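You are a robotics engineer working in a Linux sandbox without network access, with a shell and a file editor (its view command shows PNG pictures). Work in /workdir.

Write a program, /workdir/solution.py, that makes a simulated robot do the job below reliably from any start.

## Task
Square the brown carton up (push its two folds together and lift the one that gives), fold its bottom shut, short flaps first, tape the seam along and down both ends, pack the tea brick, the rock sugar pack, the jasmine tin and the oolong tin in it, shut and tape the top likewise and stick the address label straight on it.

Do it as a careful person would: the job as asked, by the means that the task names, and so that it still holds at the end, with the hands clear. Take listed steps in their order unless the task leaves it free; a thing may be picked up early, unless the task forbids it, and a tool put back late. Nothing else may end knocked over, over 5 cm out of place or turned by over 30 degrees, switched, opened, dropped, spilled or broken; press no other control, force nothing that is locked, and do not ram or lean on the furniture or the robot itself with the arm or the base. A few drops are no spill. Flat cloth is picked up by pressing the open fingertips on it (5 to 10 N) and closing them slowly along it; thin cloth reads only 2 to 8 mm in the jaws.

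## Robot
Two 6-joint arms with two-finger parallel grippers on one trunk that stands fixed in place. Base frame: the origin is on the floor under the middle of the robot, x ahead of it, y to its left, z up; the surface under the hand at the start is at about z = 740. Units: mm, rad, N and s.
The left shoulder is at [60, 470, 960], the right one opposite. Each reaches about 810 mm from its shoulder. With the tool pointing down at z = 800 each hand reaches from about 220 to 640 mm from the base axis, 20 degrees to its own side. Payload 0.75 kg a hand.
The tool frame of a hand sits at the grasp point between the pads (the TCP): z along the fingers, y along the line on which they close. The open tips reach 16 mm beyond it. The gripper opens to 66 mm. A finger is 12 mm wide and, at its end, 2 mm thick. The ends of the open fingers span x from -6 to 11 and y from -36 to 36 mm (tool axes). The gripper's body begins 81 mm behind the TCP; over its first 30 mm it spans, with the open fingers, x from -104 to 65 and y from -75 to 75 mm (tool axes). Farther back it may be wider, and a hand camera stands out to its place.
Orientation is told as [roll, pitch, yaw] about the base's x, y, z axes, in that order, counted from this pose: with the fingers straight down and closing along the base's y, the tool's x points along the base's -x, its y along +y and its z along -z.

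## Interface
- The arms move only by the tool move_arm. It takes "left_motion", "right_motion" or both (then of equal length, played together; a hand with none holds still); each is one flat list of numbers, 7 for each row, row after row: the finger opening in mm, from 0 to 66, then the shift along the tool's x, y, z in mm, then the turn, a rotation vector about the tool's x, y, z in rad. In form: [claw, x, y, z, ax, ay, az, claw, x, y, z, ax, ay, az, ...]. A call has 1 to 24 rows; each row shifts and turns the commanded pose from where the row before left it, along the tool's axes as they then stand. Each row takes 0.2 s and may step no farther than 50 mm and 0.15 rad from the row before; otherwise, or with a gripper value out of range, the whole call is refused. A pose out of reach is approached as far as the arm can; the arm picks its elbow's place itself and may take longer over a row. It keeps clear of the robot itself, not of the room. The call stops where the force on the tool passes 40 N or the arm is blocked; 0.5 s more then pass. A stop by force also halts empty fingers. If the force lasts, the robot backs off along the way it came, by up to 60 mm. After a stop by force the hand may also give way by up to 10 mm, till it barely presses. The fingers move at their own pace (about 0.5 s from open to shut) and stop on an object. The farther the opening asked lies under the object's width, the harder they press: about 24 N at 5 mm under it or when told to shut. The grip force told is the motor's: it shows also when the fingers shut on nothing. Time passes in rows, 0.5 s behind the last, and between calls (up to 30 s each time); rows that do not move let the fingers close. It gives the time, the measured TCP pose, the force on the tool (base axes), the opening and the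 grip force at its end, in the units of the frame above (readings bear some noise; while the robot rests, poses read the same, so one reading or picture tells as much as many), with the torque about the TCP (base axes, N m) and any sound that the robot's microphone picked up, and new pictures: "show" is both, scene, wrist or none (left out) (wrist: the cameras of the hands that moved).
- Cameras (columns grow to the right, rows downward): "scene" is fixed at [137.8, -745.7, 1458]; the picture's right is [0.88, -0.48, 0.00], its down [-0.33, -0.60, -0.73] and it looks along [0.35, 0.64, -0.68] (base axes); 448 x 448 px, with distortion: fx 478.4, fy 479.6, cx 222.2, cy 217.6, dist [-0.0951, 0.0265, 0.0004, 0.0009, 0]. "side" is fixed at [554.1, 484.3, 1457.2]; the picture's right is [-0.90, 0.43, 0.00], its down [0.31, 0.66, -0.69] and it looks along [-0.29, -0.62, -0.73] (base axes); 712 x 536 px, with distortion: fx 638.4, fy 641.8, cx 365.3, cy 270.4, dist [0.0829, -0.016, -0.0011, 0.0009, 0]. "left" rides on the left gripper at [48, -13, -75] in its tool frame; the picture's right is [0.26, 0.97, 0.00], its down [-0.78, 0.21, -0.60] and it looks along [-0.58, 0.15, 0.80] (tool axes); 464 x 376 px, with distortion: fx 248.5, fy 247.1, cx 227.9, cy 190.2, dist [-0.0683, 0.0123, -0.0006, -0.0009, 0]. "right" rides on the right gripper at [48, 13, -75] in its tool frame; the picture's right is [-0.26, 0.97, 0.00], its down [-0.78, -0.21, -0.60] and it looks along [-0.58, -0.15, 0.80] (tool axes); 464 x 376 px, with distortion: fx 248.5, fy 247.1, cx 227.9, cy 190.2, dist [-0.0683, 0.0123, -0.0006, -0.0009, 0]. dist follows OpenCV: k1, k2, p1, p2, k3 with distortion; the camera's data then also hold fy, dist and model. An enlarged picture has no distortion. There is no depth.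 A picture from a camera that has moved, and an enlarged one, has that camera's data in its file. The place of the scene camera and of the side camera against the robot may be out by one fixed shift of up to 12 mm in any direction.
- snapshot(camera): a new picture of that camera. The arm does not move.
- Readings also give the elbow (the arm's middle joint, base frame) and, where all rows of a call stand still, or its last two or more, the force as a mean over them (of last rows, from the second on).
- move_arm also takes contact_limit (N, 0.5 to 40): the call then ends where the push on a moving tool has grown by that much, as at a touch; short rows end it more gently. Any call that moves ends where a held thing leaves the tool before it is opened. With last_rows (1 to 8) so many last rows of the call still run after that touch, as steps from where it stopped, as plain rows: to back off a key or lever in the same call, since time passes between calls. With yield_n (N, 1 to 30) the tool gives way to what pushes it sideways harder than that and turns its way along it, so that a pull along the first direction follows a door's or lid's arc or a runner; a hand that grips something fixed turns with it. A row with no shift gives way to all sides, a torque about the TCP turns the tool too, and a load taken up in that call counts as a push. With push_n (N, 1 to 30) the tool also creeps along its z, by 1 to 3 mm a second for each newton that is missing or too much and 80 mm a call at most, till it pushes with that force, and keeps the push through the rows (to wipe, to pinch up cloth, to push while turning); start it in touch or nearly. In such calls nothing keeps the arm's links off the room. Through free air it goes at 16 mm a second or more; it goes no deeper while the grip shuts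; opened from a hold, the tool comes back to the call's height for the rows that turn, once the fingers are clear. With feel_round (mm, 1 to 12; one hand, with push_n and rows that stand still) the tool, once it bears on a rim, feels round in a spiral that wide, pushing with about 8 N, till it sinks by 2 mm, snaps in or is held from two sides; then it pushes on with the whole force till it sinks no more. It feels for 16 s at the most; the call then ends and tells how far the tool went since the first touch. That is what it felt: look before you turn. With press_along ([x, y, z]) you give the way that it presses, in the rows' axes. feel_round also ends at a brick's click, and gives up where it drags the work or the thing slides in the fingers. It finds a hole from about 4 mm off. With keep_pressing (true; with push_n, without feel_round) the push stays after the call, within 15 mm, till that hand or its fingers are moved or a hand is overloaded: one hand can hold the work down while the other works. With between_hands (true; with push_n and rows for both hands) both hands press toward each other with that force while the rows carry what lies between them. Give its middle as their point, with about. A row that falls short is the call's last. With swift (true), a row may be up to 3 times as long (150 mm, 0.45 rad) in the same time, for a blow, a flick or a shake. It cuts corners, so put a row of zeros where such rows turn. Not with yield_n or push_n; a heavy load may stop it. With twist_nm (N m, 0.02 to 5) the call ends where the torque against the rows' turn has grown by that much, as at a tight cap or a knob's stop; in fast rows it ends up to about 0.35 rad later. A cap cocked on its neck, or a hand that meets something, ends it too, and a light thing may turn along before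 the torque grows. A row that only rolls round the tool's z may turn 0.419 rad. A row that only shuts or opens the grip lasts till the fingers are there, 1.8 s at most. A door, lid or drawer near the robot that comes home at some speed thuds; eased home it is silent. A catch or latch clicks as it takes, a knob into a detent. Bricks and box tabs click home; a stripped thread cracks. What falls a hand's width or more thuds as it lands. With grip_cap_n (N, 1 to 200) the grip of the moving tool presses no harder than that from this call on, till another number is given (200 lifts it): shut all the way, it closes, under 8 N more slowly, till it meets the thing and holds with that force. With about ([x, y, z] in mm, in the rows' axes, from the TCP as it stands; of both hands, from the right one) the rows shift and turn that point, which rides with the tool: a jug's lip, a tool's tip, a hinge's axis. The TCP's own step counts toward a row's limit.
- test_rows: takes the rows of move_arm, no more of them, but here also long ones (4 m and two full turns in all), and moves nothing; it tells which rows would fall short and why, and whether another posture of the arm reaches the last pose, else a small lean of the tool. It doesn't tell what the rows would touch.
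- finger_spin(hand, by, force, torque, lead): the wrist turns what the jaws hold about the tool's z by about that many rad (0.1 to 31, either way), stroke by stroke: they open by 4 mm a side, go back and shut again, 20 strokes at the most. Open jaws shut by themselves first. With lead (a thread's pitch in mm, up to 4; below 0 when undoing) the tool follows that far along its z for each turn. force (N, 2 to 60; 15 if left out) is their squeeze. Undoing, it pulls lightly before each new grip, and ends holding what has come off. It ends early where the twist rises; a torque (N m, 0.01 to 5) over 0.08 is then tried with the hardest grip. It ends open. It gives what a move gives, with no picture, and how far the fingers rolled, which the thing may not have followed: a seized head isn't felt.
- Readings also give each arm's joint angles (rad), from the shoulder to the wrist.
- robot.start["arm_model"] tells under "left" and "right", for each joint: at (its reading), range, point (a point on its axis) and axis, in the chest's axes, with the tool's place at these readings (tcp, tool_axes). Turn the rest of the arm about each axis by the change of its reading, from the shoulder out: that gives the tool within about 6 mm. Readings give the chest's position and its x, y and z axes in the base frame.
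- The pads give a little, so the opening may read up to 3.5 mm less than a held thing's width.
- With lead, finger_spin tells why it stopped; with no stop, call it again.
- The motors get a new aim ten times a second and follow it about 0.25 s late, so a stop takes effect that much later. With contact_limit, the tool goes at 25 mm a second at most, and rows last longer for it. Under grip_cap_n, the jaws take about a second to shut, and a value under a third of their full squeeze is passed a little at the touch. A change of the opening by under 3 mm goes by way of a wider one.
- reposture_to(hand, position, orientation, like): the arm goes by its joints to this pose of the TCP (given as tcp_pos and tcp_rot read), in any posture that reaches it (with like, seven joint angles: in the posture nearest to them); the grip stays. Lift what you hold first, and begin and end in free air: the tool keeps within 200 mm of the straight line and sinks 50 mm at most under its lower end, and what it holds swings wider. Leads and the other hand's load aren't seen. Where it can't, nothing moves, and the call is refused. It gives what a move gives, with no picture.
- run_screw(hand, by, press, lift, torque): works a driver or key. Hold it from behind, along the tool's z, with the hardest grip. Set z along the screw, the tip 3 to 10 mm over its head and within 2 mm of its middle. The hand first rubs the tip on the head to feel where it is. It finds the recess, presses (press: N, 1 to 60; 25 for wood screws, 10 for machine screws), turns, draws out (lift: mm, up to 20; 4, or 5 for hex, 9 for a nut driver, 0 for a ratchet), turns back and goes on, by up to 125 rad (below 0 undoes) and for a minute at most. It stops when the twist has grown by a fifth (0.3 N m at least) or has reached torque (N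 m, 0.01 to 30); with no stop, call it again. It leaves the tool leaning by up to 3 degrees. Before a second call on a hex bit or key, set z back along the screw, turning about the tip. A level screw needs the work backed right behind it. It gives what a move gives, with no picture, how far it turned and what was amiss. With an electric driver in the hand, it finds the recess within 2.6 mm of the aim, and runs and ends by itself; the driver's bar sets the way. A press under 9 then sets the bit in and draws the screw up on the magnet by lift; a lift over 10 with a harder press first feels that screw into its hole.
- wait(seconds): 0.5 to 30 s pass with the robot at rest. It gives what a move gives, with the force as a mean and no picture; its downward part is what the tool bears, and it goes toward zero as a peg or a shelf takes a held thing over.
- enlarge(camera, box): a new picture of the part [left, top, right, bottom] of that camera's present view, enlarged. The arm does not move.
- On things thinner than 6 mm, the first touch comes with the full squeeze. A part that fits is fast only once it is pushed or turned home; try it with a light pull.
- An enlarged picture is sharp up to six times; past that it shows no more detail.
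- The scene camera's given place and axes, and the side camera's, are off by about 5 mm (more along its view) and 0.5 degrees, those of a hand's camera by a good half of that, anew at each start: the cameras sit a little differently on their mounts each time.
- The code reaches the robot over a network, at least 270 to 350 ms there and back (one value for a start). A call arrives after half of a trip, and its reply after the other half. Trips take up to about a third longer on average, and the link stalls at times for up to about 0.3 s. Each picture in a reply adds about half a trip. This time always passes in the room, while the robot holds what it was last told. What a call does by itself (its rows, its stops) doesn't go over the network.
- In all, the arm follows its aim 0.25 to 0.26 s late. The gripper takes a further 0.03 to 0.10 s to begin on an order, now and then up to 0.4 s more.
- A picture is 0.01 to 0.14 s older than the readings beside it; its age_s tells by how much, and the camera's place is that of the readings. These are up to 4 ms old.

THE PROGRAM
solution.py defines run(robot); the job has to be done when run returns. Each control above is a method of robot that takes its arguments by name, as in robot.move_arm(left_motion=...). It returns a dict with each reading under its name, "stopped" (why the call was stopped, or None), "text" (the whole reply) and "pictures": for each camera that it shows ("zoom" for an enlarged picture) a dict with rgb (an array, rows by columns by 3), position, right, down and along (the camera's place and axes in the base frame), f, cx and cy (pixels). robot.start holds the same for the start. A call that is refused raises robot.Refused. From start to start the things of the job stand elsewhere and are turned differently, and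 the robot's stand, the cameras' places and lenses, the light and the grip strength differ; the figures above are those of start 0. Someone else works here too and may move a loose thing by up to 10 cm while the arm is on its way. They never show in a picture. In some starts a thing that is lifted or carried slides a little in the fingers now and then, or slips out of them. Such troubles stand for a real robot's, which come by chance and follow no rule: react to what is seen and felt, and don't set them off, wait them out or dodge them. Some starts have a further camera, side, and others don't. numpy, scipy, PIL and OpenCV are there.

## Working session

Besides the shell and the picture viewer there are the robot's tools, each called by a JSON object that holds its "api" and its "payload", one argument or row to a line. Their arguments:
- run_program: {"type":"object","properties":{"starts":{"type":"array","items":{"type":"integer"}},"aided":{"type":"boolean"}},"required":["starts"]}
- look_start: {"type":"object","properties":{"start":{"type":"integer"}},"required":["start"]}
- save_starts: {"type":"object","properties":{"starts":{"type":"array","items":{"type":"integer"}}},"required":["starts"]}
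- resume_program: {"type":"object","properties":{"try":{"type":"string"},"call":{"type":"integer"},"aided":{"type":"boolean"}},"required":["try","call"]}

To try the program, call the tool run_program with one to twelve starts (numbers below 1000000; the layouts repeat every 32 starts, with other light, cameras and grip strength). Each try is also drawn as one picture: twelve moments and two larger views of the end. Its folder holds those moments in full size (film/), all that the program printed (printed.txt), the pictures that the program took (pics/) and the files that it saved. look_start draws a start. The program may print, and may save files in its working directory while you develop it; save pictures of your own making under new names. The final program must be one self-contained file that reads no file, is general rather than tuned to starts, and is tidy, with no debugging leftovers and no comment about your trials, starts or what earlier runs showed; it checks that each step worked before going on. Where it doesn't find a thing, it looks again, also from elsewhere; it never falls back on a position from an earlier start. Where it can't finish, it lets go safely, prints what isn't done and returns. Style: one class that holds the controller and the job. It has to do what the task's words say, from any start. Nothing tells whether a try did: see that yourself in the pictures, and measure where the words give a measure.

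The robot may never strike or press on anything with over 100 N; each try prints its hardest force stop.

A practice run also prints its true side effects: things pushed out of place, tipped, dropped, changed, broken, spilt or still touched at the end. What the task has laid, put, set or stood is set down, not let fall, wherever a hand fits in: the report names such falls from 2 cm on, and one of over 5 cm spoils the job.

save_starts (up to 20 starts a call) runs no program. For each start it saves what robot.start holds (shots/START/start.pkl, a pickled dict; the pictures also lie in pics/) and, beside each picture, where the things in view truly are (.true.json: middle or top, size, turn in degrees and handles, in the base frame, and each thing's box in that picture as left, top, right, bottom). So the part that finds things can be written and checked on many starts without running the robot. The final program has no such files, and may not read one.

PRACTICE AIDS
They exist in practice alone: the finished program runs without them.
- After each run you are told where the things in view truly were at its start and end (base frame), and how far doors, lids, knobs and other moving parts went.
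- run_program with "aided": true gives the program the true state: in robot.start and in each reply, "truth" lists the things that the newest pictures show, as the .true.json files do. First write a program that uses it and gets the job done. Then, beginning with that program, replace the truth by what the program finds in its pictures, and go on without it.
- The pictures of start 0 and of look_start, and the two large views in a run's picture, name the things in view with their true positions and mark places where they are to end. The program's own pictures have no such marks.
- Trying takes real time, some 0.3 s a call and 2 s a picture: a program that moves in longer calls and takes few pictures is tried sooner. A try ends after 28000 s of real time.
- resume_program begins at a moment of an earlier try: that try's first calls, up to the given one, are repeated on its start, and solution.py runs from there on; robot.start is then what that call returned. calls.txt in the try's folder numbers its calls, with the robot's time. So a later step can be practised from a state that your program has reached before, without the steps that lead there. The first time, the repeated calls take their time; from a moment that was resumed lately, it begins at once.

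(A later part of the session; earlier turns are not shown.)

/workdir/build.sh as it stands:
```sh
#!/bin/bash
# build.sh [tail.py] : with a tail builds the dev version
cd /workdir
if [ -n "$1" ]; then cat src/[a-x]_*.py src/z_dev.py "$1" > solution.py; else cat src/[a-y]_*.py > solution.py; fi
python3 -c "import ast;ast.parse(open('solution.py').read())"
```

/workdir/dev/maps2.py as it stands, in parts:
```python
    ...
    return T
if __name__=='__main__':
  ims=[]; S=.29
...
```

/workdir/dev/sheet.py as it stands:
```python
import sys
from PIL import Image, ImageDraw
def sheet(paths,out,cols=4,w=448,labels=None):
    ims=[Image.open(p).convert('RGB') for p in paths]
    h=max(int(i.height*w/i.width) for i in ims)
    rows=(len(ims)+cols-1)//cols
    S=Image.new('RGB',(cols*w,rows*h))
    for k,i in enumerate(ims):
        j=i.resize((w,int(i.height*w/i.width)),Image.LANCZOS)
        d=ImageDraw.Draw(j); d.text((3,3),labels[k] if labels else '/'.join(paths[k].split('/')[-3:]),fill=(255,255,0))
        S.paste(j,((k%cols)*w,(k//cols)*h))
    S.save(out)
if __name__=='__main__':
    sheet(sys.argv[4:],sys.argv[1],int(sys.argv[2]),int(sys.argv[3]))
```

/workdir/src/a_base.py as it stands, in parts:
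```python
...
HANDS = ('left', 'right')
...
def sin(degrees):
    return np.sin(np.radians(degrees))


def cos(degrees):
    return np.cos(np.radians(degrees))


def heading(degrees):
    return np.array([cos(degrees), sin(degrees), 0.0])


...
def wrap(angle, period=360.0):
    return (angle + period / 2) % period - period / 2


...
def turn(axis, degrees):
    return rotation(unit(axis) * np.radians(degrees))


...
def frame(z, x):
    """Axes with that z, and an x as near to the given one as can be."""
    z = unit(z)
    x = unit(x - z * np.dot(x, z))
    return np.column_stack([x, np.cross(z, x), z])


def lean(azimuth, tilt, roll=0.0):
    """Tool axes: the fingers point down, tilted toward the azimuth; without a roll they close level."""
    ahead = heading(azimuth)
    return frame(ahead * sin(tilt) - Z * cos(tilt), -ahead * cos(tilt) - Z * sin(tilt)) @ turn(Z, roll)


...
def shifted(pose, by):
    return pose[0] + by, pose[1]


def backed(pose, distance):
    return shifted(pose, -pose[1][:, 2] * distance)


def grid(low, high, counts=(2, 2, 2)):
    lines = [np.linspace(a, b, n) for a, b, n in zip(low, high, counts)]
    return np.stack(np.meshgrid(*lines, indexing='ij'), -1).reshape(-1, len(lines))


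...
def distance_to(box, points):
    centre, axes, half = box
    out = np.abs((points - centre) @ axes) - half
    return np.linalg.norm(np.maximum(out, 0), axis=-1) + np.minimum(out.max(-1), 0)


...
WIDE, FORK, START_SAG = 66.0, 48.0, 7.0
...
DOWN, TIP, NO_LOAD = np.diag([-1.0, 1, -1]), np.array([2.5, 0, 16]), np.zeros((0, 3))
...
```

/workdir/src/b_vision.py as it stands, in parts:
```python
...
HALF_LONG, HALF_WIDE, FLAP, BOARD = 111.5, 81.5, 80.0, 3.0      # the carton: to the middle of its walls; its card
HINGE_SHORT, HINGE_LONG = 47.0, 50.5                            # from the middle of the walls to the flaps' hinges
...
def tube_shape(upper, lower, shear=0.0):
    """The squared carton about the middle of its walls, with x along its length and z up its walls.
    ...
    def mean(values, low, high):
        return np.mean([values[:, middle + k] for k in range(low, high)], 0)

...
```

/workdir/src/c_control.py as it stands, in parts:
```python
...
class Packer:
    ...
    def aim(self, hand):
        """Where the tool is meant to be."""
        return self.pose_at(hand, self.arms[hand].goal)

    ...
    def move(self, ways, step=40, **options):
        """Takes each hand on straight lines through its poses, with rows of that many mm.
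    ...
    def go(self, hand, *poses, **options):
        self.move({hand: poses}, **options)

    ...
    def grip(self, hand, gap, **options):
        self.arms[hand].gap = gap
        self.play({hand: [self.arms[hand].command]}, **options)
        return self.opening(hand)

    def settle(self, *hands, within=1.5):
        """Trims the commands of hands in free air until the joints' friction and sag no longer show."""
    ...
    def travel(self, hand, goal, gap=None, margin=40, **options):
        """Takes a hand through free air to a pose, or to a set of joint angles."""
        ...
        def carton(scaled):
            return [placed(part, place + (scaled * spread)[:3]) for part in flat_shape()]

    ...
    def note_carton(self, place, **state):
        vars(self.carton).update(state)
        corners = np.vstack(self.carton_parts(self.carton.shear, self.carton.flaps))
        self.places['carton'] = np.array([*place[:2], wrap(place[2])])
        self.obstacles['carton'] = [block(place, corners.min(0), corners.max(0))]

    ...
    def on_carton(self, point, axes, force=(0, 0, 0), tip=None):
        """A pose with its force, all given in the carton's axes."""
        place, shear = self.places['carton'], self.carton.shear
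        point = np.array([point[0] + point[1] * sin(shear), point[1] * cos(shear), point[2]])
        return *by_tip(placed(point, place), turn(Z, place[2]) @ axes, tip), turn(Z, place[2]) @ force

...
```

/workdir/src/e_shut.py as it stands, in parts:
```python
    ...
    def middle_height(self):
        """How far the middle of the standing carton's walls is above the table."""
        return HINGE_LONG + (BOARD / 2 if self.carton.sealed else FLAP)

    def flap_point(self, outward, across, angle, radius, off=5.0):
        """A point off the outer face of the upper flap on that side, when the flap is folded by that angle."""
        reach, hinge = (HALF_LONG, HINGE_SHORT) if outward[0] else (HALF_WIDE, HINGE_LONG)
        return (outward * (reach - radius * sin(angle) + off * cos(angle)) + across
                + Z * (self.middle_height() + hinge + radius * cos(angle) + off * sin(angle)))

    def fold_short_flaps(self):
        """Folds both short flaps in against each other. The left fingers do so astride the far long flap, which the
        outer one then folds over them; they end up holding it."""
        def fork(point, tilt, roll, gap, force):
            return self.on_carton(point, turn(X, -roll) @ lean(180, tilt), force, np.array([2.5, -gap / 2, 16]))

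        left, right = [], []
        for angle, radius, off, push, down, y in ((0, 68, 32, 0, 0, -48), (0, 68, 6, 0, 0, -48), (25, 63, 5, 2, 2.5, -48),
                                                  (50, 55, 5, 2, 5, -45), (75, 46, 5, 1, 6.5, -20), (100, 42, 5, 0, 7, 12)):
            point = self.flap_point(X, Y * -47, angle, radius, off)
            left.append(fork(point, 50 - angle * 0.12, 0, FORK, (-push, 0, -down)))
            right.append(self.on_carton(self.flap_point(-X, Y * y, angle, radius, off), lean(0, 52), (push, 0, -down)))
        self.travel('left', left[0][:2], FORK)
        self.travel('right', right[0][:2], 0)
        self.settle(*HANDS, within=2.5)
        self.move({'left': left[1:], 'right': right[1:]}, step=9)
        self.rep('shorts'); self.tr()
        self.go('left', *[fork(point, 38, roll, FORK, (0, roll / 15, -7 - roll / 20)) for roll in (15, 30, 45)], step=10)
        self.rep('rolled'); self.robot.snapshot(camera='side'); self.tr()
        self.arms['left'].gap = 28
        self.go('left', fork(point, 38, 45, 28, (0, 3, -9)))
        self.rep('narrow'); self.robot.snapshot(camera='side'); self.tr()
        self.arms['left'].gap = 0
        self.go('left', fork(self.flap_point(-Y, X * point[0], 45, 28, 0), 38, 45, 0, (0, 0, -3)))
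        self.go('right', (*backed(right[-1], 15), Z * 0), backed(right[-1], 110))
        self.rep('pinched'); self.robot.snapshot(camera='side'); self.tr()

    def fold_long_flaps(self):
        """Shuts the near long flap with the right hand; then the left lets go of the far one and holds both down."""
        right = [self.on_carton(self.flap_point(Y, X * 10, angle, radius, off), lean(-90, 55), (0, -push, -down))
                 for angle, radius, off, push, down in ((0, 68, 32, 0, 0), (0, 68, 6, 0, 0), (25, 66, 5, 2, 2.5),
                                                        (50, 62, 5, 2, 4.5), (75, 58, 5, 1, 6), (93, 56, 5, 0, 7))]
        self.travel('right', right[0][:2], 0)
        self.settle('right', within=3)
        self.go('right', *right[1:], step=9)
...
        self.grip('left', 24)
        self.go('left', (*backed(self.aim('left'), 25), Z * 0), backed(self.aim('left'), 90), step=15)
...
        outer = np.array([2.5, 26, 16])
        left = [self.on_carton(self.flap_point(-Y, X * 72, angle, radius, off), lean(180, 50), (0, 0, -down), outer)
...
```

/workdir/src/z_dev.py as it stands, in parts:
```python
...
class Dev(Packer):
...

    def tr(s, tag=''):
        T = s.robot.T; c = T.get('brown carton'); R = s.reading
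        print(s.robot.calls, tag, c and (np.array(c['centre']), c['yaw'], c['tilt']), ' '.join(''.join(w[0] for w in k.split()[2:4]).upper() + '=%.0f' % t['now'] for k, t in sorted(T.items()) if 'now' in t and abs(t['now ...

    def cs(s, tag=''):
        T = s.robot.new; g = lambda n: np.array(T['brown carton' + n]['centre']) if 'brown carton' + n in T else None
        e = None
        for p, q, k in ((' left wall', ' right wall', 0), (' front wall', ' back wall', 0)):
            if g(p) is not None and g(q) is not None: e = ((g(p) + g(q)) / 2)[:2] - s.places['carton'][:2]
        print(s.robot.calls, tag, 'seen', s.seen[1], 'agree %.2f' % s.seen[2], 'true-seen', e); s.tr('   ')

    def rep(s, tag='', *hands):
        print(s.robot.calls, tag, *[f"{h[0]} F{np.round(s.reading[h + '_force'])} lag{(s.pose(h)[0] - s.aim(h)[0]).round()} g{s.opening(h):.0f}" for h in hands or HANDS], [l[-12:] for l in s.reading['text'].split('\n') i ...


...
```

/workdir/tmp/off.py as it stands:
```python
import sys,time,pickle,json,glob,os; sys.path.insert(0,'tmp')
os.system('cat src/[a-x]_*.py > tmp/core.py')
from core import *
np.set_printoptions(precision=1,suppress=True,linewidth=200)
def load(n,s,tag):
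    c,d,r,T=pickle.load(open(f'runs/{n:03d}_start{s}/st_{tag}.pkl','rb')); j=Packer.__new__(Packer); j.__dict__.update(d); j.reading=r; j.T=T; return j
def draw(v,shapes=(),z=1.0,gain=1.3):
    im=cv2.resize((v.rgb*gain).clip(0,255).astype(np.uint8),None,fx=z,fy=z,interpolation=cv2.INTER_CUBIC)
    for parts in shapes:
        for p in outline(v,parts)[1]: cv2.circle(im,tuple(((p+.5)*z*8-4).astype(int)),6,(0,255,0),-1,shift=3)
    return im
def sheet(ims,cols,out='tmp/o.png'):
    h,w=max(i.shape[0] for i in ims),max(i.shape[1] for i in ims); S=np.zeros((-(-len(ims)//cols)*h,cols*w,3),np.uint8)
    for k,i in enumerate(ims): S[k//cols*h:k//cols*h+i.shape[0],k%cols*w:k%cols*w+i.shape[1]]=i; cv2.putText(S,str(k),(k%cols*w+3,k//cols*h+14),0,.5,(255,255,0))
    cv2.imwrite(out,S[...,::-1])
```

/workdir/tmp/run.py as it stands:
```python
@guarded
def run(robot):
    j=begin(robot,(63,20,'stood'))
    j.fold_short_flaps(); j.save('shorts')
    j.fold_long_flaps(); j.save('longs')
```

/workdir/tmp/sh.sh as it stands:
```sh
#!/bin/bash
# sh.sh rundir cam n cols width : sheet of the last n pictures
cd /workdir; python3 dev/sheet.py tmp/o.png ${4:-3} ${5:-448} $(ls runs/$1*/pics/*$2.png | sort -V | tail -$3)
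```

{"api": "resume_program", "payload": {
  "try": "063_start20",
  "call": 140,
  "aided": true
}}

```text
start 20: the program ran to its end; ended at 374 s after 25 calls; force stops 0; side effects: parcel back is still touched; parcel left bottom is still touched; picture: runs/064_start20/film.png
truly, at the start (base frame, mm): tea brick middle [459.0, 28.0, 753.0], turned 38.0 degrees; brown carton inside top [494.0, -162.0, 823.0], turned -119.0 degrees; rock sugar pack middle [338.0, 165.0, 758.0], turned -128.0 degrees; jasmine tin middle [342.0, -2.0, 760.0], turned -118.0 degrees; oolong tin middle [432.0, 221.0, 760.0], turned 81.0 degrees; address label middle [606.0, 90.0, 815.0], turned -127.0 degrees; brown carton back bottom flap middle [376.0, -279.0, 751.0], turned to 0.0 degrees (shut 90.0, open 0.0); brown carton front bottom flap middle [453.0, -140.0, 742.0], turned to 0.0 degrees (shut 90.0, open 0.0); brown carton left bottom flap middle [471.0, -115.0, 748.0], turned to 0.0 degrees (shut 90.0, open 0.0); brown carton right bottom flap middle [364.0, -308.0, 745.0], turned to -0.0 degrees (shut 90.0, open 0.0); brown carton back wall middle [456.0, -324.0, 751.0], turned to 178.0 degrees (shut 90.0, open 0.0); brown carton left wall middle [548.0, -157.0, 748.0], turned to 2.0 degrees (shut 90.0, open 0.0); brown carton right wall middle [441.0, -350.0, 745.0], turned to 2.0 degrees (shut 90.0, open 0.0); brown carton back top flap middle [535.0, -368.0, 751.0], turned to 0.0 degrees (shut 90.0, open 0.0); brown carton front top flap middle [613.0, -228.0, 742.0], turned to 0.0 degrees (shut 90.0, open 0.0); brown carton left top flap middle [624.0, -200.0, 748.0], turned to 0.0 degrees (shut 90.0, open 0.0)
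truly, at the end (base frame, mm): brown carton middle [308.0, -237.0, 868.0], turned -57.0 degrees; tea brick middle [459.0, 28.0, 753.0], turned 37.0 degrees; brown carton inside top [376.0, -193.0, 914.0], turned -57.0 degrees; rock sugar pack middle [338.0, 165.0, 758.0], turned -128.0 degrees; jasmine tin middle [342.0, -2.0, 760.0], turned -118.0 degrees; oolong tin middle [432.0, 221.0, 760.0], turned 81.0 degrees; address label middle [606.0, 90.0, 815.0], turned -127.0 degrees; brown carton front bottom flap middle [334.0, -220.0, 944.0], turned to 52.6 degrees (shut 90.0, open 0.0); brown carton left bottom flap middle [335.0, -125.0, 896.0], turned to 120.0 degrees (shut 90.0, open 0.0); brown carton left wall middle [315.0, -96.0, 870.0], turned to 92.2 degrees (shut 90.0, open 0.0); brown carton back bottom flap middle [430.0, -151.0, 960.0], turned to 18.3 degrees (shut 90.0, open 0.0); brown carton back wall middle [442.0, -143.0, 871.0], turned to 87.8 degrees (shut 90.0, open 0.0); brown carton right bottom flap middle [412.0, -251.0, 917.0], turned to 88.8 degrees (shut 90.0, open 0.0); brown carton left top flap middle [317.0, -95.0, 782.0], turned to 0.3 degrees (shut 90.0, open 0.0); brown carton back top flap middle [446.0, -141.0, 780.0], turned to -3.7 degrees (shut 90.0, open 0.0); brown carton right wall middle [436.0, -284.0, 870.0], turned to 92.2 degrees (shut 90.0, open 0.0)
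truly, parts that move: brown carton back bottom flap turns from 90 (shut) to 0 (open) degrees: 0 at the start, -2 to 35.7 on the way, 18.3 at the end; brown carton front bottom flap turns from 90 (shut) to 0 (open) degrees: 0 at the start, -1.5 to 90.3 on the way, 52.6 at the end; brown carton left bottom flap turns from 90 (shut) to 0 (open) degrees: 0 at the start, 0 to 120 on the way, 120 at the end; brown carton right bottom flap turns from 90 (shut) to 0 (open) degrees: -0 at the start, -0 to 115.7 on the way, 88.8 at the end; brown carton back wall turns from 90 (shut) to 0 (open) degrees: 178 at the start, 45 to 178 on the way, 87.8 at the end; brown carton left wall turns from 90 (shut) to 0 (open) degrees: 2 at the start, 2 to 135 on the way, 92.2 at the end; brown carton right wall turns from 90 (shut) to 0 (open) degrees: 2 at the start, 2 to 135 on the way, 92.2 at the end; brown carton back top flap turns from 90 (shut) to 0 (open) degrees: 0 at the start, -7.2 to 0.1 on the way, -3.7 at the end
146 shorts l F[-5.  6.  6.] lag[-1. -3. 11.] g48 r F[4. 1. 3.] lag[ 3.  2. -5.] g0 
146  (array([ 312., -194.,  871.]), -77.0, 90) BB=-1 BT=-2 BW=90 FB=-2 LB=88 LW=90 RB=111 RW=90
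147 rolled l F[ 5. -4.  5.] lag[-8. -6. -3.] g48 r F[4. 2. 2.] lag[ 2.  2. -6.] g0 
148  (array([ 299., -213.,  871.]), -70.0, 90) BB=16 BT=-2 BW=92 FB=-1 LB=102 LW=88 RB=109 RW=88
149 narrow l F[ 5. -4. 10.] lag[-3. -4.  6.] g31 r F[4. 1. 2.] lag[ 2.  2. -6.] g0 
150  (array([ 296., -215.,  871.]), -69.0, 90) BB=25 BT=-3 BW=92 FB=-1 LB=91 LW=88 RB=109 RW=88
152 pinched l F[-1.  1.  1.] lag[-6. -4.  1.] g3 r F[-2. -0. -2.] lag[ 3.  3. -5.] g0 
153  (array([ 314., -215.,  871.]), -68.0, 84) BB=33 BT=-1 BW=92 FB=-1 LB=86 LW=88 RB=88 RW=88
[shorts call 153 t 345 cpu 1]
156 near l F[10.  6. -7.] lag[42. 31. -3.] g3 r F[-13.  -4.  32.] lag[-2. 18. 34.] g0 
157  (array([ 374., -193.,  866.]), -63.0, 84) BB=36 BT=-1 BW=90 FB=42 LB=87 LW=90 RB=86 RW=90
159 out l F[ 3. -8. -1.] lag[-4. -6.  3.] g24 r F[ 1.  2. 13.] lag[2. 3. 5.] g0 
160  (array([ 361., -213.,  871.]), -55.0, 90) BB=17 BT=-1 BW=88 FB=90 FT=-5 LB=90 LW=92 RB=90 RW=92
164 held l F[ 2. -0. 10.] lag[  5.  12. -23.] g52 r F[ 1.  3. -0.] lag[ 4.  1. -5.] g0 
165  (array([ 308., -237.,  868.]), -57.0, 89) BB=18 BT=-4 BW=88 FB=53 FT=-5 LB=120 LW=92 RB=89 RW=92
[longs call 165 t 373 cpu 3]
```

```bash
cd /workdir && tmp/sh.sh 064 side 6 2 712
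```

```text
(no output)
```

View /workdir/tmp/o.png

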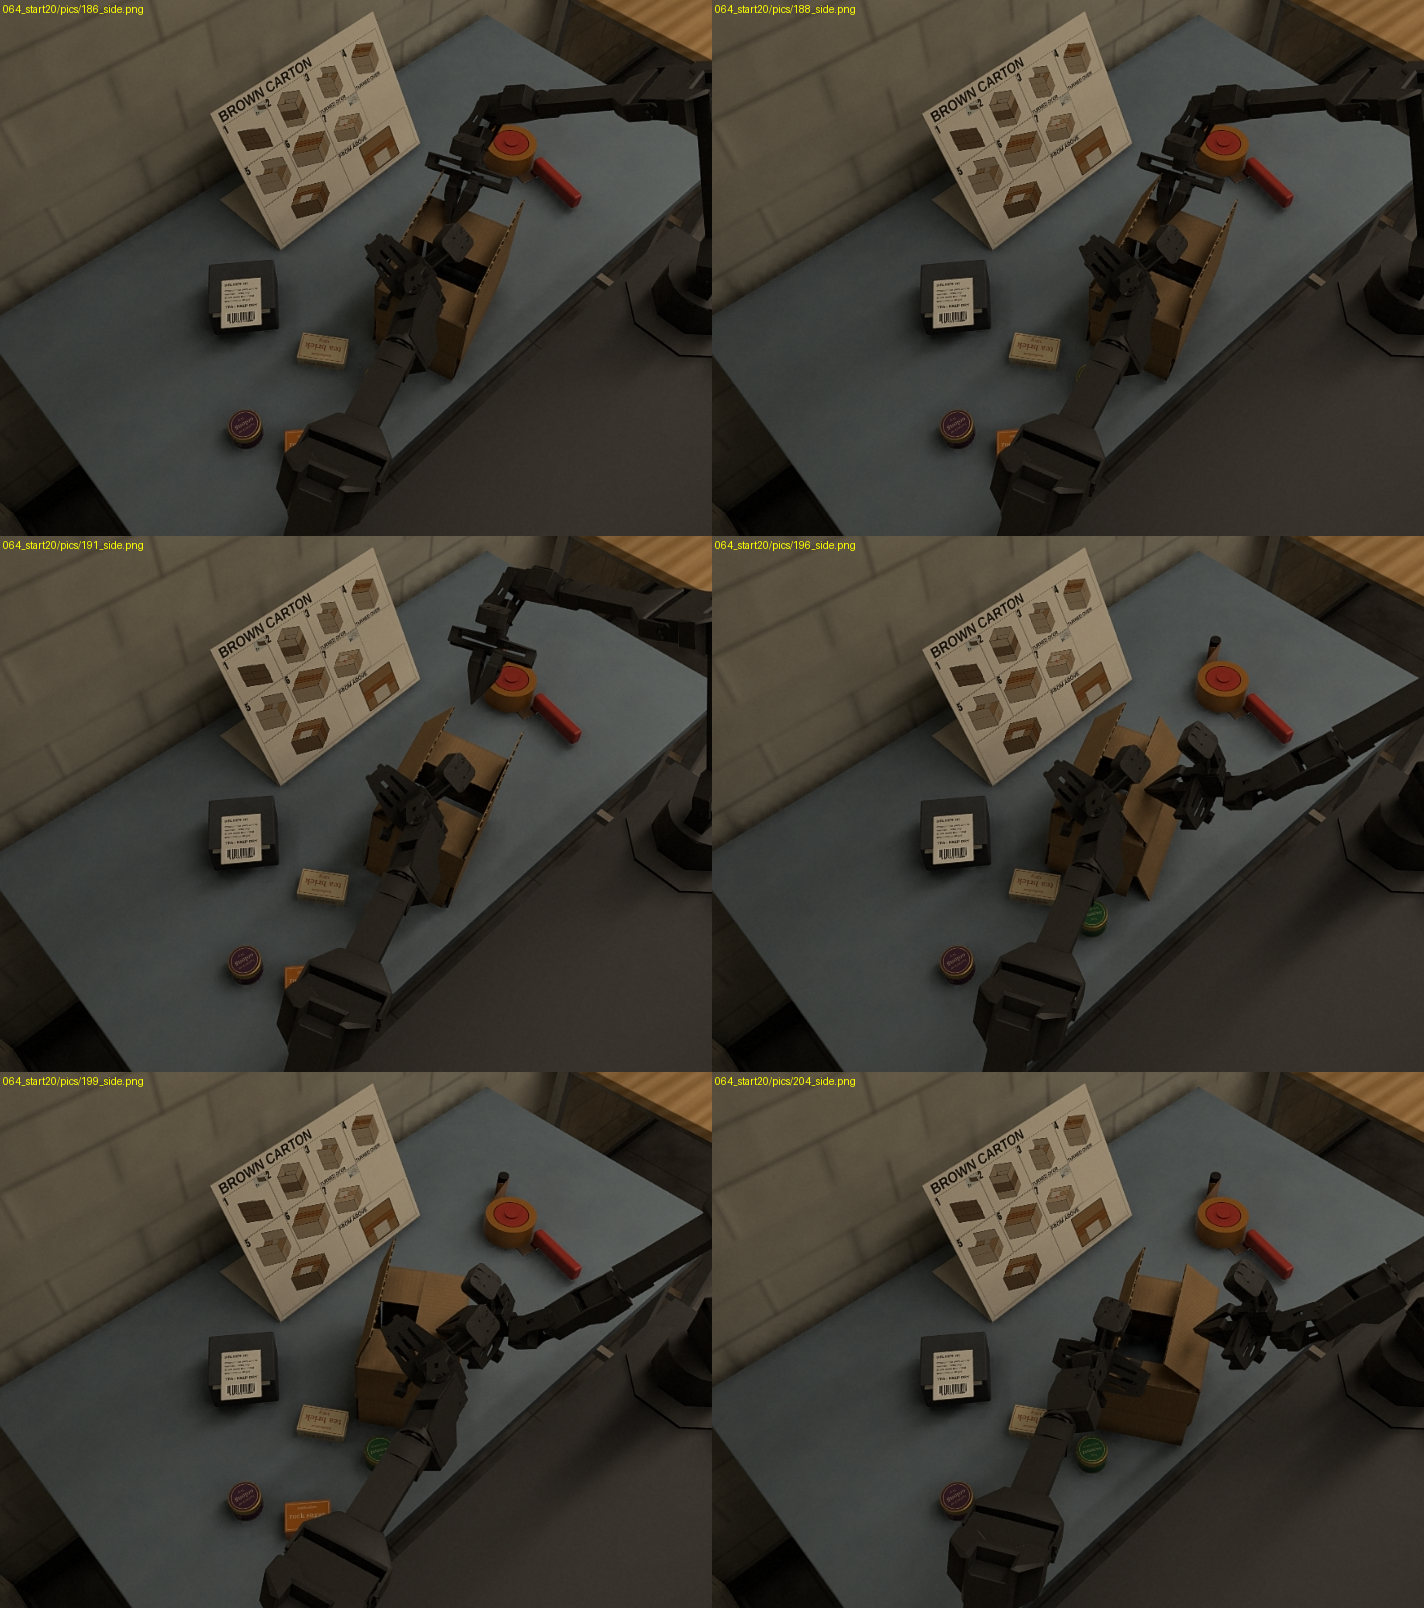

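```bash
cd /workdir && python3 - <<'E'
p='src/e_shut.py'; s=open(p).read()
a=s.index("    def fold_short_flaps")
s=s[:a]+'''    def fold_short_flaps(self):
        """Folds both short flaps in against each other; then the open right fingers take over and hold both."""
        self.note_carton(self.places['carton'] - (0, 0, self.carton.shear / 2), shear=0.0)
        upright, finger = turn(Z, -10) @ turn(X, -5) @ frame(-Z, -Y), np.array([2.5, WIDE / 2, 16])
        left, right = [], []
        for angle, off, push, down in ((0, 28, 0, 0), (0, 5, 0, 0), (25, 4, 2, 2), (50, 4, 2, 4), (75, 3, 1, 5), (100, 2, 0, 5)):
            left.append(self.on_carton(self.flap_point(X, Y * 24, angle * 1.1, 64 - angle / 11, off + 2),
                                       lean(180, 50 - angle / 12), (-push, 0, -down * 1.5)))
            right.append(self.on_carton(self.flap_point(-X, Y * 27, angle, 62, off), upright, (push, 0, -down), finger))
        self.travel('left', left[0][:2], 0)
        self.travel('right', right[0][:2], WIDE)
        self.settle(*HANDS, within=2.5)
        self.move({'left': left[1:], 'right': right[1:]}, step=9)
        self.rep('pushed'); self.tr()
        self.settle(*HANDS, within=4)
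        self.rep('shorts'); self.tr()
        self.go('right', self.on_carton((0, 22, self.middle_height() + HINGE_SHORT - 11), upright, (0, 0, -7)), step=5)
        self.rep('centre'); self.robot.snapshot(camera='side'); self.tr()
        self.go('left', (*shifted(left[-1], Z * 25), Z * 0), backed(shifted(left[-1], Z * 25), 100), step=15)
        self.rep('handed'); self.robot.snapshot(camera='side'); self.tr()

    def fold_long_flaps(self):
        """The left hand pinches the far long flap and turns it over the short ones, which frees the right hand to shut
        the near one. Then the open left fingers shut the far flap and hold both down."""
        def pinch(angle, down):
            point = self.flap_point(-Y, X * 80, angle, 50, 0)
            return self.on_carton(point, turn(X, -angle) @ lean(180, 60), (0, 0, -down), np.zeros(3))

        self.travel('left', backed(pinch(0, 0), 75), 56, margin=15)
        self.settle('left', within=3)
        self.go('left', pinch(0, 0), step=20)
        self.settle('left', within=3)
        self.grip('left', 0)
        self.rep('pinch'); self.tr()
        self.go('left', pinch(16, 2), pinch(32, 4), pinch(48, 6), step=9)
        self.rep('rolled'); self.robot.snapshot(camera='side'); self.tr()
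        self.go('right', (*shifted(self.aim('right'), Z * 30), Z * 0), shifted(self.aim('right'), Z * 130), step=15)
        self.rep('up'); self.tr()
        right = [self.on_carton(self.flap_point(Y, X * 5, angle, radius, off), lean(-90, 55), (0, -push, -down))
                 for angle, radius, off, push, down in ((0, 68, 32, 0, 0), (0, 68, 6, 0, 0), (25, 66, 5, 2, 2.5),
                                                        (50, 62, 5, 2, 4.5), (75, 58, 5, 1, 6), (93, 56, 5, 0, 7))]
        self.travel('right', right[0][:2], 0)
        self.settle('right', within=3)
        self.go('right', *right[1:], step=9)
        self.rep('near'); self.robot.snapshot(camera='side'); self.tr()
        self.go('left', pinch(62, 4), pinch(40, 0), step=9)
        self.grip('left', 24)
        self.go('left', backed(self.aim('left'), 75), step=15)
        self.rep('out'); self.robot.snapshot(camera='side'); self.tr()
        outer = np.array([2.5, 26, 16])
        left = [self.on_carton(self.flap_point(-Y, X * 72, angle, radius, off), lean(180, 50), (0, 0, -down), outer)
                for angle, radius, off, down in ((20, 66, 25, 0), (33, 64, 5, 0), (50, 62, 5, 4), (75, 58, 5, 7), (92, 55, 5, 13))]
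        self.arms['left'].gap = 52
        self.go('left', backed(left[0], 70), left[0])
        self.settle('left', within=3)
        self.go('left', *left[1:], step=9)
        self.rep('both'); self.tr()
        self.go('right', (*backed(right[-1], 15), Z * 0), backed(right[-1], 90))
        self.note_carton(self.places['carton'], flaps=[90] * 4)
        self.rep('held'); self.robot.snapshot(camera='side'); self.tr()
'''
open(p,'w').write(s)
p='src/z_dev.py'; s=open(p).read()
a=s.index("    def tr(s"); b=s.index("    def cs(s")
s=s[:a]+'''    def tr(s, tag=''):
        T = s.robot.T; c = T.get('brown carton'); e = ''
        if c and not s.carton.lying:
            P = s.places['carton']; d = np.array(c['centre'][:2]) - P[:2]; yaw = P[2] + wrap(c['yaw'] - P[2], 180)
            n = heading(yaw + 90)[:2]; d = d - n * 81.5 * np.sign(d @ n)
            e = 'off(a,y,yaw) %.0f %.0f %.0f z %.0f tilt %.0f' % (d @ heading(P[2])[:2], d @ heading(P[2] + 90)[:2], yaw - P[2], c['centre'][2], c['tilt'])
        print('   ', tag, e or c and (np.array(c['centre']), c['yaw'], c['tilt']), ' '.join(''.join(w[0] for w in k.split()[2:4]).upper() + '=%.0f' % t['now'] for k, t in sorted(T.items()) if 'now' in t and abs(t['now']) > 1.5 and k.split()[2:4] not in (['back', 'wall'], ['right', 'wall'])))

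'''+s[b:]
open(p,'w').write(s)
E
./build.sh tmp/run.py
```

```text
(no output)
```

{"api": "resume_program", "payload": {
  "try": "063_start20",
  "call": 140,
  "aided": true
}}

```text
start 20: the program ran to its end; ended at 341 s after 8 calls; force stops 1, the hardest at 41 N; side effects: parcel right bottom is still touched; parcel left bottom is still touched; parcel front bottom is still touched; picture: runs/065_start20/film.png
truly, at the start (base frame, mm): tea brick middle [459.0, 28.0, 753.0], turned 38.0 degrees; brown carton inside top [494.0, -162.0, 823.0], turned -119.0 degrees; rock sugar pack middle [338.0, 165.0, 758.0], turned -128.0 degrees; jasmine tin middle [342.0, -2.0, 760.0], turned -118.0 degrees; oolong tin middle [432.0, 221.0, 760.0], turned 81.0 degrees; address label middle [606.0, 90.0, 815.0], turned -127.0 degrees; brown carton back bottom flap middle [376.0, -279.0, 751.0], turned to 0.0 degrees (shut 90.0, open 0.0); brown carton front bottom flap middle [453.0, -140.0, 742.0], turned to 0.0 degrees (shut 90.0, open 0.0); brown carton left bottom flap middle [471.0, -115.0, 748.0], turned to 0.0 degrees (shut 90.0, open 0.0); brown carton right bottom flap middle [364.0, -308.0, 745.0], turned to -0.0 degrees (shut 90.0, open 0.0); brown carton back wall middle [456.0, -324.0, 751.0], turned to 178.0 degrees (shut 90.0, open 0.0); brown carton left wall middle [548.0, -157.0, 748.0], turned to 2.0 degrees (shut 90.0, open 0.0); brown carton right wall middle [441.0, -350.0, 745.0], turned to 2.0 degrees (shut 90.0, open 0.0); brown carton back top flap middle [535.0, -368.0, 751.0], turned to 0.0 degrees (shut 90.0, open 0.0); brown carton front top flap middle [613.0, -228.0, 742.0], turned to 0.0 degrees (shut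 90.0, open 0.0); brown carton left top flap middle [624.0, -200.0, 748.0], turned to 0.0 degrees (shut 90.0, open 0.0)
truly, at the end (base frame, mm): brown carton middle [334.0, -170.0, 871.0], turned -75.0 degrees; tea brick middle [459.0, 28.0, 753.0], turned 38.0 degrees; brown carton inside top [413.0, -149.0, 916.0], turned -75.0 degrees; rock sugar pack middle [338.0, 165.0, 758.0], turned -128.0 degrees; jasmine tin middle [342.0, -2.0, 760.0], turned -118.0 degrees; oolong tin middle [432.0, 221.0, 760.0], turned 81.0 degrees; address label middle [606.0, 90.0, 815.0], turned -127.0 degrees; brown carton right bottom flap middle [433.0, -220.0, 905.0], turned to 109.2 degrees (shut 90.0, open 0.0); brown carton left bottom flap middle [393.0, -78.0, 933.0], turned to 68.1 degrees (shut 90.0, open 0.0); brown carton front bottom flap middle [332.0, -171.0, 963.0], turned to -2.8 degrees (shut 90.0, open 0.0); brown carton right wall middle [443.0, -257.0, 871.0], turned to 89.3 degrees (shut 90.0, open 0.0); brown carton back bottom flap middle [493.0, -128.0, 963.0], turned to -1.4 degrees (shut 90.0, open 0.0); brown carton left wall middle [384.0, -41.0, 871.0], turned to 89.3 degrees (shut 90.0, open 0.0); brown carton back wall middle [492.0, -129.0, 871.0], turned to 90.7 degrees (shut 90.0, open 0.0); brown carton front top flap middle [336.0, -170.0, 780.0], turned to 3.0 degrees (shut 90.0, open 0.0); brown carton right top flap middle [442.0, -257.0, 784.0], turned to 0.1 degrees (shut 90.0, open 0.0)
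truly, parts that move: brown carton back bottom flap turns from 90 (shut) to 0 (open) degrees: 0 at the start, -6.5 to 0.3 on the way, -1.4 at the end; brown carton front bottom flap turns from 90 (shut) to 0 (open) degrees: 0 at the start, -4.8 to 0.8 on the way, -2.8 at the end; brown carton left bottom flap turns from 90 (shut) to 0 (open) degrees: 0 at the start, 0 to 71.6 on the way, 68.1 at the end; brown carton right bottom flap turns from 90 (shut) to 0 (open) degrees: -0 at the start, -0 to 109.2 on the way, 109.2 at the end; brown carton back wall turns from 90 (shut) to 0 (open) degrees: 178 at the start, 90.7 to 178 on the way, 90.7 at the end; brown carton left wall turns from 90 (shut) to 0 (open) degrees: 2 at the start, 2 to 89.3 on the way, 89.3 at the end; brown carton right wall turns from 90 (shut) to 0 (open) degrees: 2 at the start, 2 to 89.3 on the way, 89.3 at the end; brown carton back top flap turns from 90 (shut) to 0 (open) degrees: 0 at the start, 0 to 0.1 on the way, 0.1 at the end
147 pushed l F[-6. 17. 23.] lag[ 9.  1. 46.] g0 r F[1. 0. 7.] lag[ 1. -1.  6.] g66 
     off(a,y,yaw) 30 -16 4 z 871 tilt 90 FB=-5 FT=2 LB=72 LW=88 RB=98
Traceback (most recent call last):
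  File "solution.py", line 1264, in run
    f(robot)
    ~^^^^^^^
  File "solution.py", line 1272, in run
    j.fold_short_flaps(); j.save('shorts')
    ~~~~~~~~~~~~~~~~~~^^
  File "solution.py", line 1153, in fold_short_flaps
    self.settle(*HANDS, within=4)
    ~~~~~~~~~~~^^^^^^^^^^^^^^^^^^
  File "solution.py", line 686, in settle
    self.play(tracks)
    ~~~~~~~~~^^^^^^^^
  File "solution.py", line 635, in play
    raise Trouble(f'the arm stopped: {stop}')
<run_path>.Trouble: the arm stopped: stopped in row 2 (left hand): the force on the tool passed its limit at 41 N (the readings are from after the stop); the commanded pose is now the measured one
```

```bash
cd /workdir && ls runs/065_start20/film && python3 dev/sheet.py tmp/o.png 3 448 $(ls runs/065_start20/film/*.png | tail -6)
```

```text
00_323s.png
01_323s.png
02_323s.png
03_341s.png
04_341s.png
05_341s.png
06_341s.png
07_341s.png
08_341s.png
09_341s.png
10_341s.png
11_341s.png
```

View /workdir/tmp/o.png

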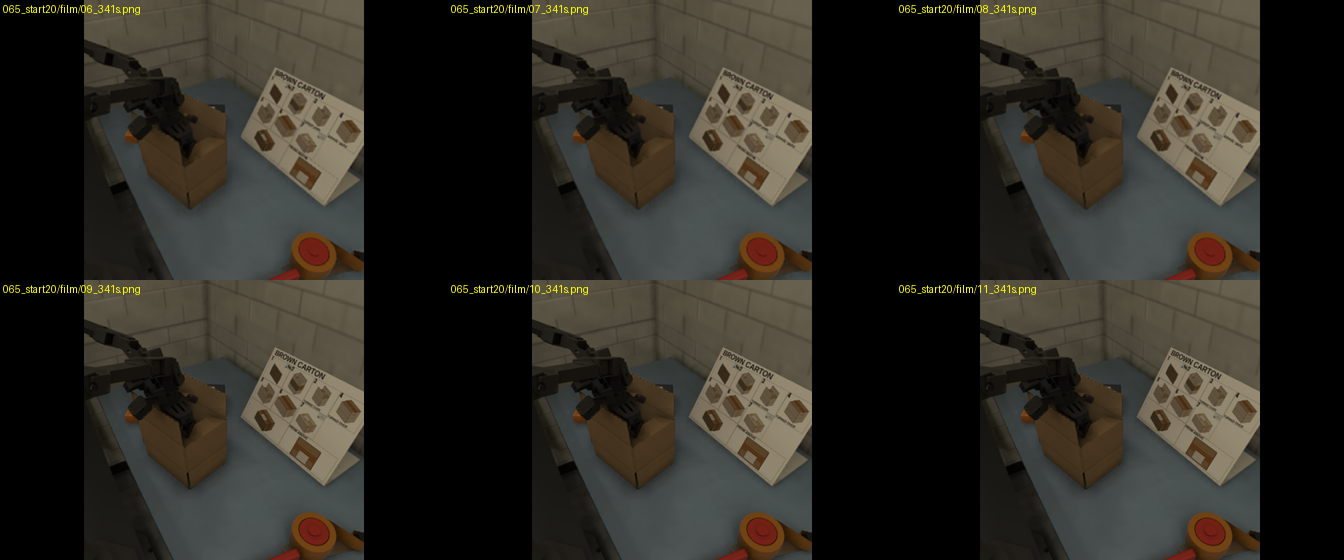

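```bash
cd /workdir && cat > tmp/clr.py <<'E'
from off import *
def parts(gap):
    P={}
    for s in (-1,1):
        P['f%+d'%s]=np.vstack([grid((-3-24*t,gap/2,16-62*t),(8+11*t,gap/2+2+24*t,16-62*t),(5,3,1))*[1,s,1] for t in np.linspace(.25,1,12)]+[grid((-27,gap/2,-72),(19,gap/2+26,-46),(5,3,4))*[1,s,1]])
    P['rail']=grid((-20,-75,-98),(20,75,-72),(6,31,4)); P['d405']=grid((-108,-21,-133),(-65,21,-93),(7,7,7))
    P['cam']=grid((20,-24,-92),(62,24,-72),(7,7,4)); P['motor']=grid((-65,-25,-165),(20,25,-100),(12,6,8))
    return P
def panels(flaps):
    T=tube_shape(flaps,[0]*4); out={}
    for k,n in enumerate(('+a','-a','near','far')):
        for m,i in (('wall',3*k),('flap',3*k+1)):
            c=T[i]; ax=np.array([c[4]-c[0],c[2]-c[0],c[1]-c[0]]); L=np.linalg.norm(ax,axis=1)
            out[n+m]=(c.mean(0),(ax/L[:,None]).T,L/2)
    return out
def report(tag,point,axes,gap,flaps,tip=TIP,lim=14):
    pos=np.array(point,float)-axes@tip; r=[]
    for pn,p in parts(gap).items():
        for bn,b in panels(flaps).items():
            d=distance_to(b,pos+p@axes.T).min()
            if d<lim: r.append('%s/%s %.0f'%(pn,bn,d))
    print(tag,'; '.join(r))
def fp(outward,across,angle,radius,off):
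    reach,hinge=(HALF_LONG,HINGE_SHORT) if outward[0] else (HALF_WIDE,HINGE_LONG)
    return outward*(reach-radius*sin(angle)+off*cos(angle))+across+Z*(hinge+radius*cos(angle)+off*sin(angle))
if __name__=='__main__':
    up=turn(Z,-10)@turn(X,-5)@frame(-Z,-Y); fin=np.array([2.5,33,16])
    for a in (0,25,50,75,100):
        report('L old %d'%a,fp(X,Y*24,a*1.1,64-a/11,5),lean(180,50-a/12),0,[a*1.1,a,0,0])
        report('L new %d'%a,fp(X,Y*10,a*1.05,60-a/10,5),lean(180,56),0,[a*1.05,a,0,0])
        report('R %d'%a,fp(-X,Y*27,a,62,4),up,66,[a*1.05,a,0,0],fin)
    for far in (0,25,48): report('R hold %d'%far,(0,22,HINGE_SHORT-11),up,66,[100,100,0,far])
    for a,n in ((0,0),(25,0),(48,0),(48,45),(48,70),(48,90),(62,90)): report('pinch %d %d'%(a,n),fp(-Y,X*80,a,50,0),turn(X,-a)@lean(180,60),3,[88,88,n,a],np.zeros(3))
    for a in (33,50,75,90): report('final %d'%a,fp(-Y,X*72,a,60,5),lean(180,50),52,[90,90,90,a],np.array([2.5,26,16]))
E
cd /workdir && python3 tmp/clr.py
```

```text
L old 0 f-1/+aflap 8; f+1/+aflap 8
L new 0 f-1/+aflap 10; f+1/+aflap 10
R 0 f+1/-aflap 0
L old 25 
L new 25 
R 25 f+1/-aflap 7
L old 50 
L new 50 
R 50 f+1/-aflap 12
L old 75 f-1/+aflap 11; f+1/+aflap 11; rail/nearflap 3
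L new 75 f-1/+aflap 9; f+1/+aflap 9
R 75 
L old 100 f-1/+aflap 4; f+1/+aflap 4; rail/nearflap 1
L new 100 f-1/+awall 7; f-1/+aflap 1; f+1/+awall 7; f+1/+aflap 1
R 100 f+1/nearflap 12
R hold 0 f-1/+aflap 14; f+1/nearflap 11; d405/nearflap 14
R hold 25 f-1/+aflap 14; f+1/nearflap 11; d405/nearflap 14
R hold 48 f-1/+aflap 14; f+1/nearflap 11; d405/nearflap 14
pinch 0 0 f-1/farflap 0; f+1/farflap 0
pinch 25 0 f-1/farflap -0; f+1/farflap -0
pinch 48 0 f-1/farflap 0; f+1/farflap -0
pinch 48 45 f-1/farflap 0; f+1/farflap -0
pinch 48 70 f-1/nearflap 12; f-1/farflap 0; f+1/farflap -0
pinch 48 90 f-1/farflap 0; f+1/farflap -0
pinch 62 90 f-1/+awall 9; f-1/+aflap 7; f-1/farflap -0; f+1/farflap -0
final 33 f+1/farflap 5
final 50 f+1/farflap 6
final 75 f+1/farflap 7
final 90 f-1/+aflap 11; f-1/nearflap 7; f+1/+aflap 11; f+1/farflap 7
```

```bash
cd /workdir && python3 - <<'E'
p='src/e_shut.py'; s=open(p).read()
s=s.replace("""self.flap_point(X, Y * 24, angle * 1.1, 64 - angle / 11, off + 2),
                                       lean(180, 50 - angle / 12), (-push""","""self.flap_point(X, Y * 14, angle * 1.05, 62 - angle / 10, off + 2),
                                       lean(180, 55), (-push""")
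s=s.replace("self.flap_point(-X, Y * 27, angle","self.flap_point(-X, Y * 20, angle")
s=s.replace("""        self.move({'left': left[1:], 'right': right[1:]}, step=9)
        self.rep('pushed'); self.tr()
""","""        for k in range(1, 6):
            self.move({'left': left[k:k + 1], 'right': right[k:k + 1]}, step=9)
            self.rep('pushed'); self.tr()
""")
s=s.replace("(0, 22, self.middle","(0, 19, self.middle")
open(p,'w').write(s)
E
./build.sh tmp/run.py
```

```text
(no output)
```

{"api": "resume_program", "payload": {
  "try": "063_start20",
  "call": 140,
  "aided": true
}}

```text
start 20: the program ran to its end; ended at 404 s after 40 calls; force stops 0; side effects: parcel left bottom is still touched; picture: runs/066_start20/film.png
truly, at the start (base frame, mm): tea brick middle [459.0, 28.0, 753.0], turned 38.0 degrees; brown carton inside top [494.0, -162.0, 823.0], turned -119.0 degrees; rock sugar pack middle [338.0, 165.0, 758.0], turned -128.0 degrees; jasmine tin middle [342.0, -2.0, 760.0], turned -118.0 degrees; oolong tin middle [432.0, 221.0, 760.0], turned 81.0 degrees; address label middle [606.0, 90.0, 815.0], turned -127.0 degrees; brown carton back bottom flap middle [376.0, -279.0, 751.0], turned to 0.0 degrees (shut 90.0, open 0.0); brown carton front bottom flap middle [453.0, -140.0, 742.0], turned to 0.0 degrees (shut 90.0, open 0.0); brown carton left bottom flap middle [471.0, -115.0, 748.0], turned to 0.0 degrees (shut 90.0, open 0.0); brown carton right bottom flap middle [364.0, -308.0, 745.0], turned to -0.0 degrees (shut 90.0, open 0.0); brown carton back wall middle [456.0, -324.0, 751.0], turned to 178.0 degrees (shut 90.0, open 0.0); brown carton left wall middle [548.0, -157.0, 748.0], turned to 2.0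 degrees (shut 90.0, open 0.0); brown carton right wall middle [441.0, -350.0, 745.0], turned to 2.0 degrees (shut 90.0, open 0.0); brown carton back top flap middle [535.0, -368.0, 751.0], turned to 0.0 degrees (shut 90.0, open 0.0); brown carton front top flap middle [613.0, -228.0, 742.0], turned to 0.0 degrees (shut 90.0, open 0.0); brown carton left top flap middle [624.0, -200.0, 748.0], turned to 0.0 degrees (shut 90.0, open 0.0)
truly, at the end (base frame, mm): brown carton middle [383.0, -179.0, 871.0], turned -90.0 degrees; tea brick middle [459.0, 28.0, 753.0], turned 38.0 degrees; brown carton inside top [465.0, -180.0, 916.0], turned -90.0 degrees; jasmine tin middle [342.0, -2.0, 760.0], turned -118.0 degrees; oolong tin middle [432.0, 221.0, 760.0], turned 81.0 degrees; address label middle [606.0, 90.0, 815.0], turned -127.0 degrees; brown carton left bottom flap middle [464.0, -108.0, 934.0], turned to 67.0 degrees (shut 90.0, open 0.0); brown carton front bottom flap middle [384.0, -179.0, 963.0], turned to 0.8 degrees (shut 90.0, open 0.0); brown carton left wall middle [466.0, -71.0, 871.0], turned to 87.7 degrees (shut 90.0, open 0.0); brown carton right bottom flap middle [466.0, -260.0, 940.0], turned to 58.2 degrees (shut 90.0, open 0.0); brown carton front top flap middle [382.0, -179.0, 780.0], turned to -1.2 degrees (shut 90.0, open 0.0); brown carton back bottom flap middle [547.0, -186.0, 963.0], turned to -0.5 degrees (shut 90.0, open 0.0); brown carton right wall middle [464.0, -295.0, 871.0], turned to 87.7 degrees (shut 90.0, open 0.0); brown carton left top flap middle [466.0, -71.0, 784.0], turned to -0.2 degrees (shut 90.0, open 0.0); brown carton back wall middle [547.0, -186.0, 871.0], turned to 92.3 degrees (shut 90.0, open 0.0);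 brown carton right top flap middle [464.0, -294.0, 784.0], turned to 0.1 degrees (shut 90.0, open 0.0)
truly, parts that move: brown carton back bottom flap turns from 90 (shut) to 0 (open) degrees: 0 at the start, -6.9 to 0.3 on the way, -0.5 at the end; brown carton front bottom flap turns from 90 (shut) to 0 (open) degrees: 0 at the start, -7.5 to 0.8 on the way, 0.8 at the end; brown carton left bottom flap turns from 90 (shut) to 0 (open) degrees: 0 at the start, 0 to 114.2 on the way, 67 at the end; brown carton right bottom flap turns from 90 (shut) to 0 (open) degrees: -0 at the start, -0 to 103.3 on the way, 58.2 at the end; brown carton back wall turns from 90 (shut) to 0 (open) degrees: 178 at the start, 90.3 to 178 on the way, 92.3 at the end; brown carton left wall turns from 90 (shut) to 0 (open) degrees: 2 at the start, 2 to 89.7 on the way, 87.7 at the end; brown carton right wall turns from 90 (shut) to 0 (open) degrees: 2 at the start, 2 to 89.7 on the way, 87.7 at the end; brown carton back top flap turns from 90 (shut) to 0 (open) degrees: 0 at the start, 0 to 1.3 on the way, 1.2 at the end
-1.] lag[-0.  5.  7.] g0 r F[-3. -3.  0.] lag[  2. -12.  -3.] g66 
     off(a,y,yaw) -6 -36 -3 z 871 tilt 90 LW=86 RB=45
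148 pushed l F[-5.  7.  2.] lag[-1.  4.  2.] g0 r F[-3. -5. -2.] lag[ -1. -10.  -6.] g66 
     off(a,y,yaw) -13 -37 -1 z 871 tilt 90 LB=8 LW=85 RB=29
149 pushed l F[-2.  8.  5.] lag[0. 5. 1.] g0 r F[-4. -7.  3.] lag[  2. -16.  -5.] g66 
     off(a,y,yaw) -14 -36 -1 z 871 tilt 90 BB=-2 LB=31 LW=85 RB=50
150 pushed l F[-2.  2.  7.] lag[3. 4. 5.] g0 r F[ 1. -4.  8.] lag[  7. -15.  -0.] g66 
     off(a,y,yaw) -14 -39 -1 z 871 tilt 90 BB=-2 FB=-8 FT=-2 LB=68 LW=87 RB=73
151 pushed l F[ 2. -3.  7.] lag[-0.  1.  6.] g0 r F[ 2. -1.  6.] lag[  6. -13.  -0.] g66 
     off(a,y,yaw) -13 -33 -1 z 871 tilt 90 FB=-5 FT=2 LB=109 LW=88 RB=101
155 shorts l F[-1.  2.  7.] lag[-1.  1. -1.] g0 r F[1. 0. 0.] lag[-1.  1. -3.] g66 
     off(a,y,yaw) -7 -29 -3 z 871 tilt 90 FB=-2 FT=2 LB=114 LW=88 RB=102
156 centre l F[-1.  1.  8.] lag[-1.  1. -1.] g0 r F[-2. -5.  1.] lag[-1. -2.  1.] g66 
     off(a,y,yaw) -8 -25 -5 z 871 tilt 90 FB=-2 FT=2 LB=114 LW=90 RB=99
158 handed l F[ 3. -5. -2.] lag[-1. -5. -3.] g0 r F[-3. -4.  2.] lag[-2. -1.  1.] g66 
     off(a,y,yaw) -7 -24 -5 z 871 tilt 90 FT=2 LB=100 LW=90 RB=99
[shorts call 159 t 351 cpu 1]
169 pinch l F[-2.  2. -1.] lag[ 0.  0. -1.] g0 r F[-2. -2.  1.] lag[-2.  2.  2.] g66 
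     off(a,y,yaw) -13 -23 -12 z 871 tilt 90 LB=100 LW=88 RB=94
174 rolled l F[1. 1. 1.] lag[ 2.  5. -9.] g0 r F[-0.  0.  3.] lag[-3.  6.  2.] g66 
     off(a,y,yaw) -13 -25 -13 z 871 tilt 90 FB=-4 LB=100 LW=90 RB=92
176 up l F[2. 0. 1.] lag[  3.   5. -11.] g0 r F[-0.  1. -3.] lag[-3.  6. -1.] g66 
     off(a,y,yaw) -13 -23 -12 z 871 tilt 90 LB=67 LW=89 RB=58
179 near l F[-0.  2.  0.] lag[  1.   5. -13.] g0 r F[-0. -0.  3.] lag[-5. -2. -9.] g0 
     off(a,y,yaw) -14 -58 -12 z 871 tilt 90 LB=67 LW=88 RB=58
Traceback (most recent call last):
  File "solution.py", line 1265, in run
    f(robot)
    ~^^^^^^^
  File "solution.py", line 1274, in run
    j.fold_long_flaps(); j.save('longs')
    ~~~~~~~~~~~~~~~~~^^
  File "solution.py", line 1185, in fold_long_flaps
    self.go('left', pinch(62, 4), pinch(40, 0), step=9)
    ~~~~~~~^^^^^^^^^^^^^^^^^^^^^^^^^^^^^^^^^^^^^^^^^^^^
  File "solution.py", line 665, in go
    self.move({hand: poses}, **options)
    ~~~~~~~~~^^^^^^^^^^^^^^^^^^^^^^^^^^
  File "solution.py", line 656, in move
    raise Trouble(f'a pose is out of the {hand} arm\'s reach')
<run_path>.Trouble: a pose is out of the left arm's reach
```

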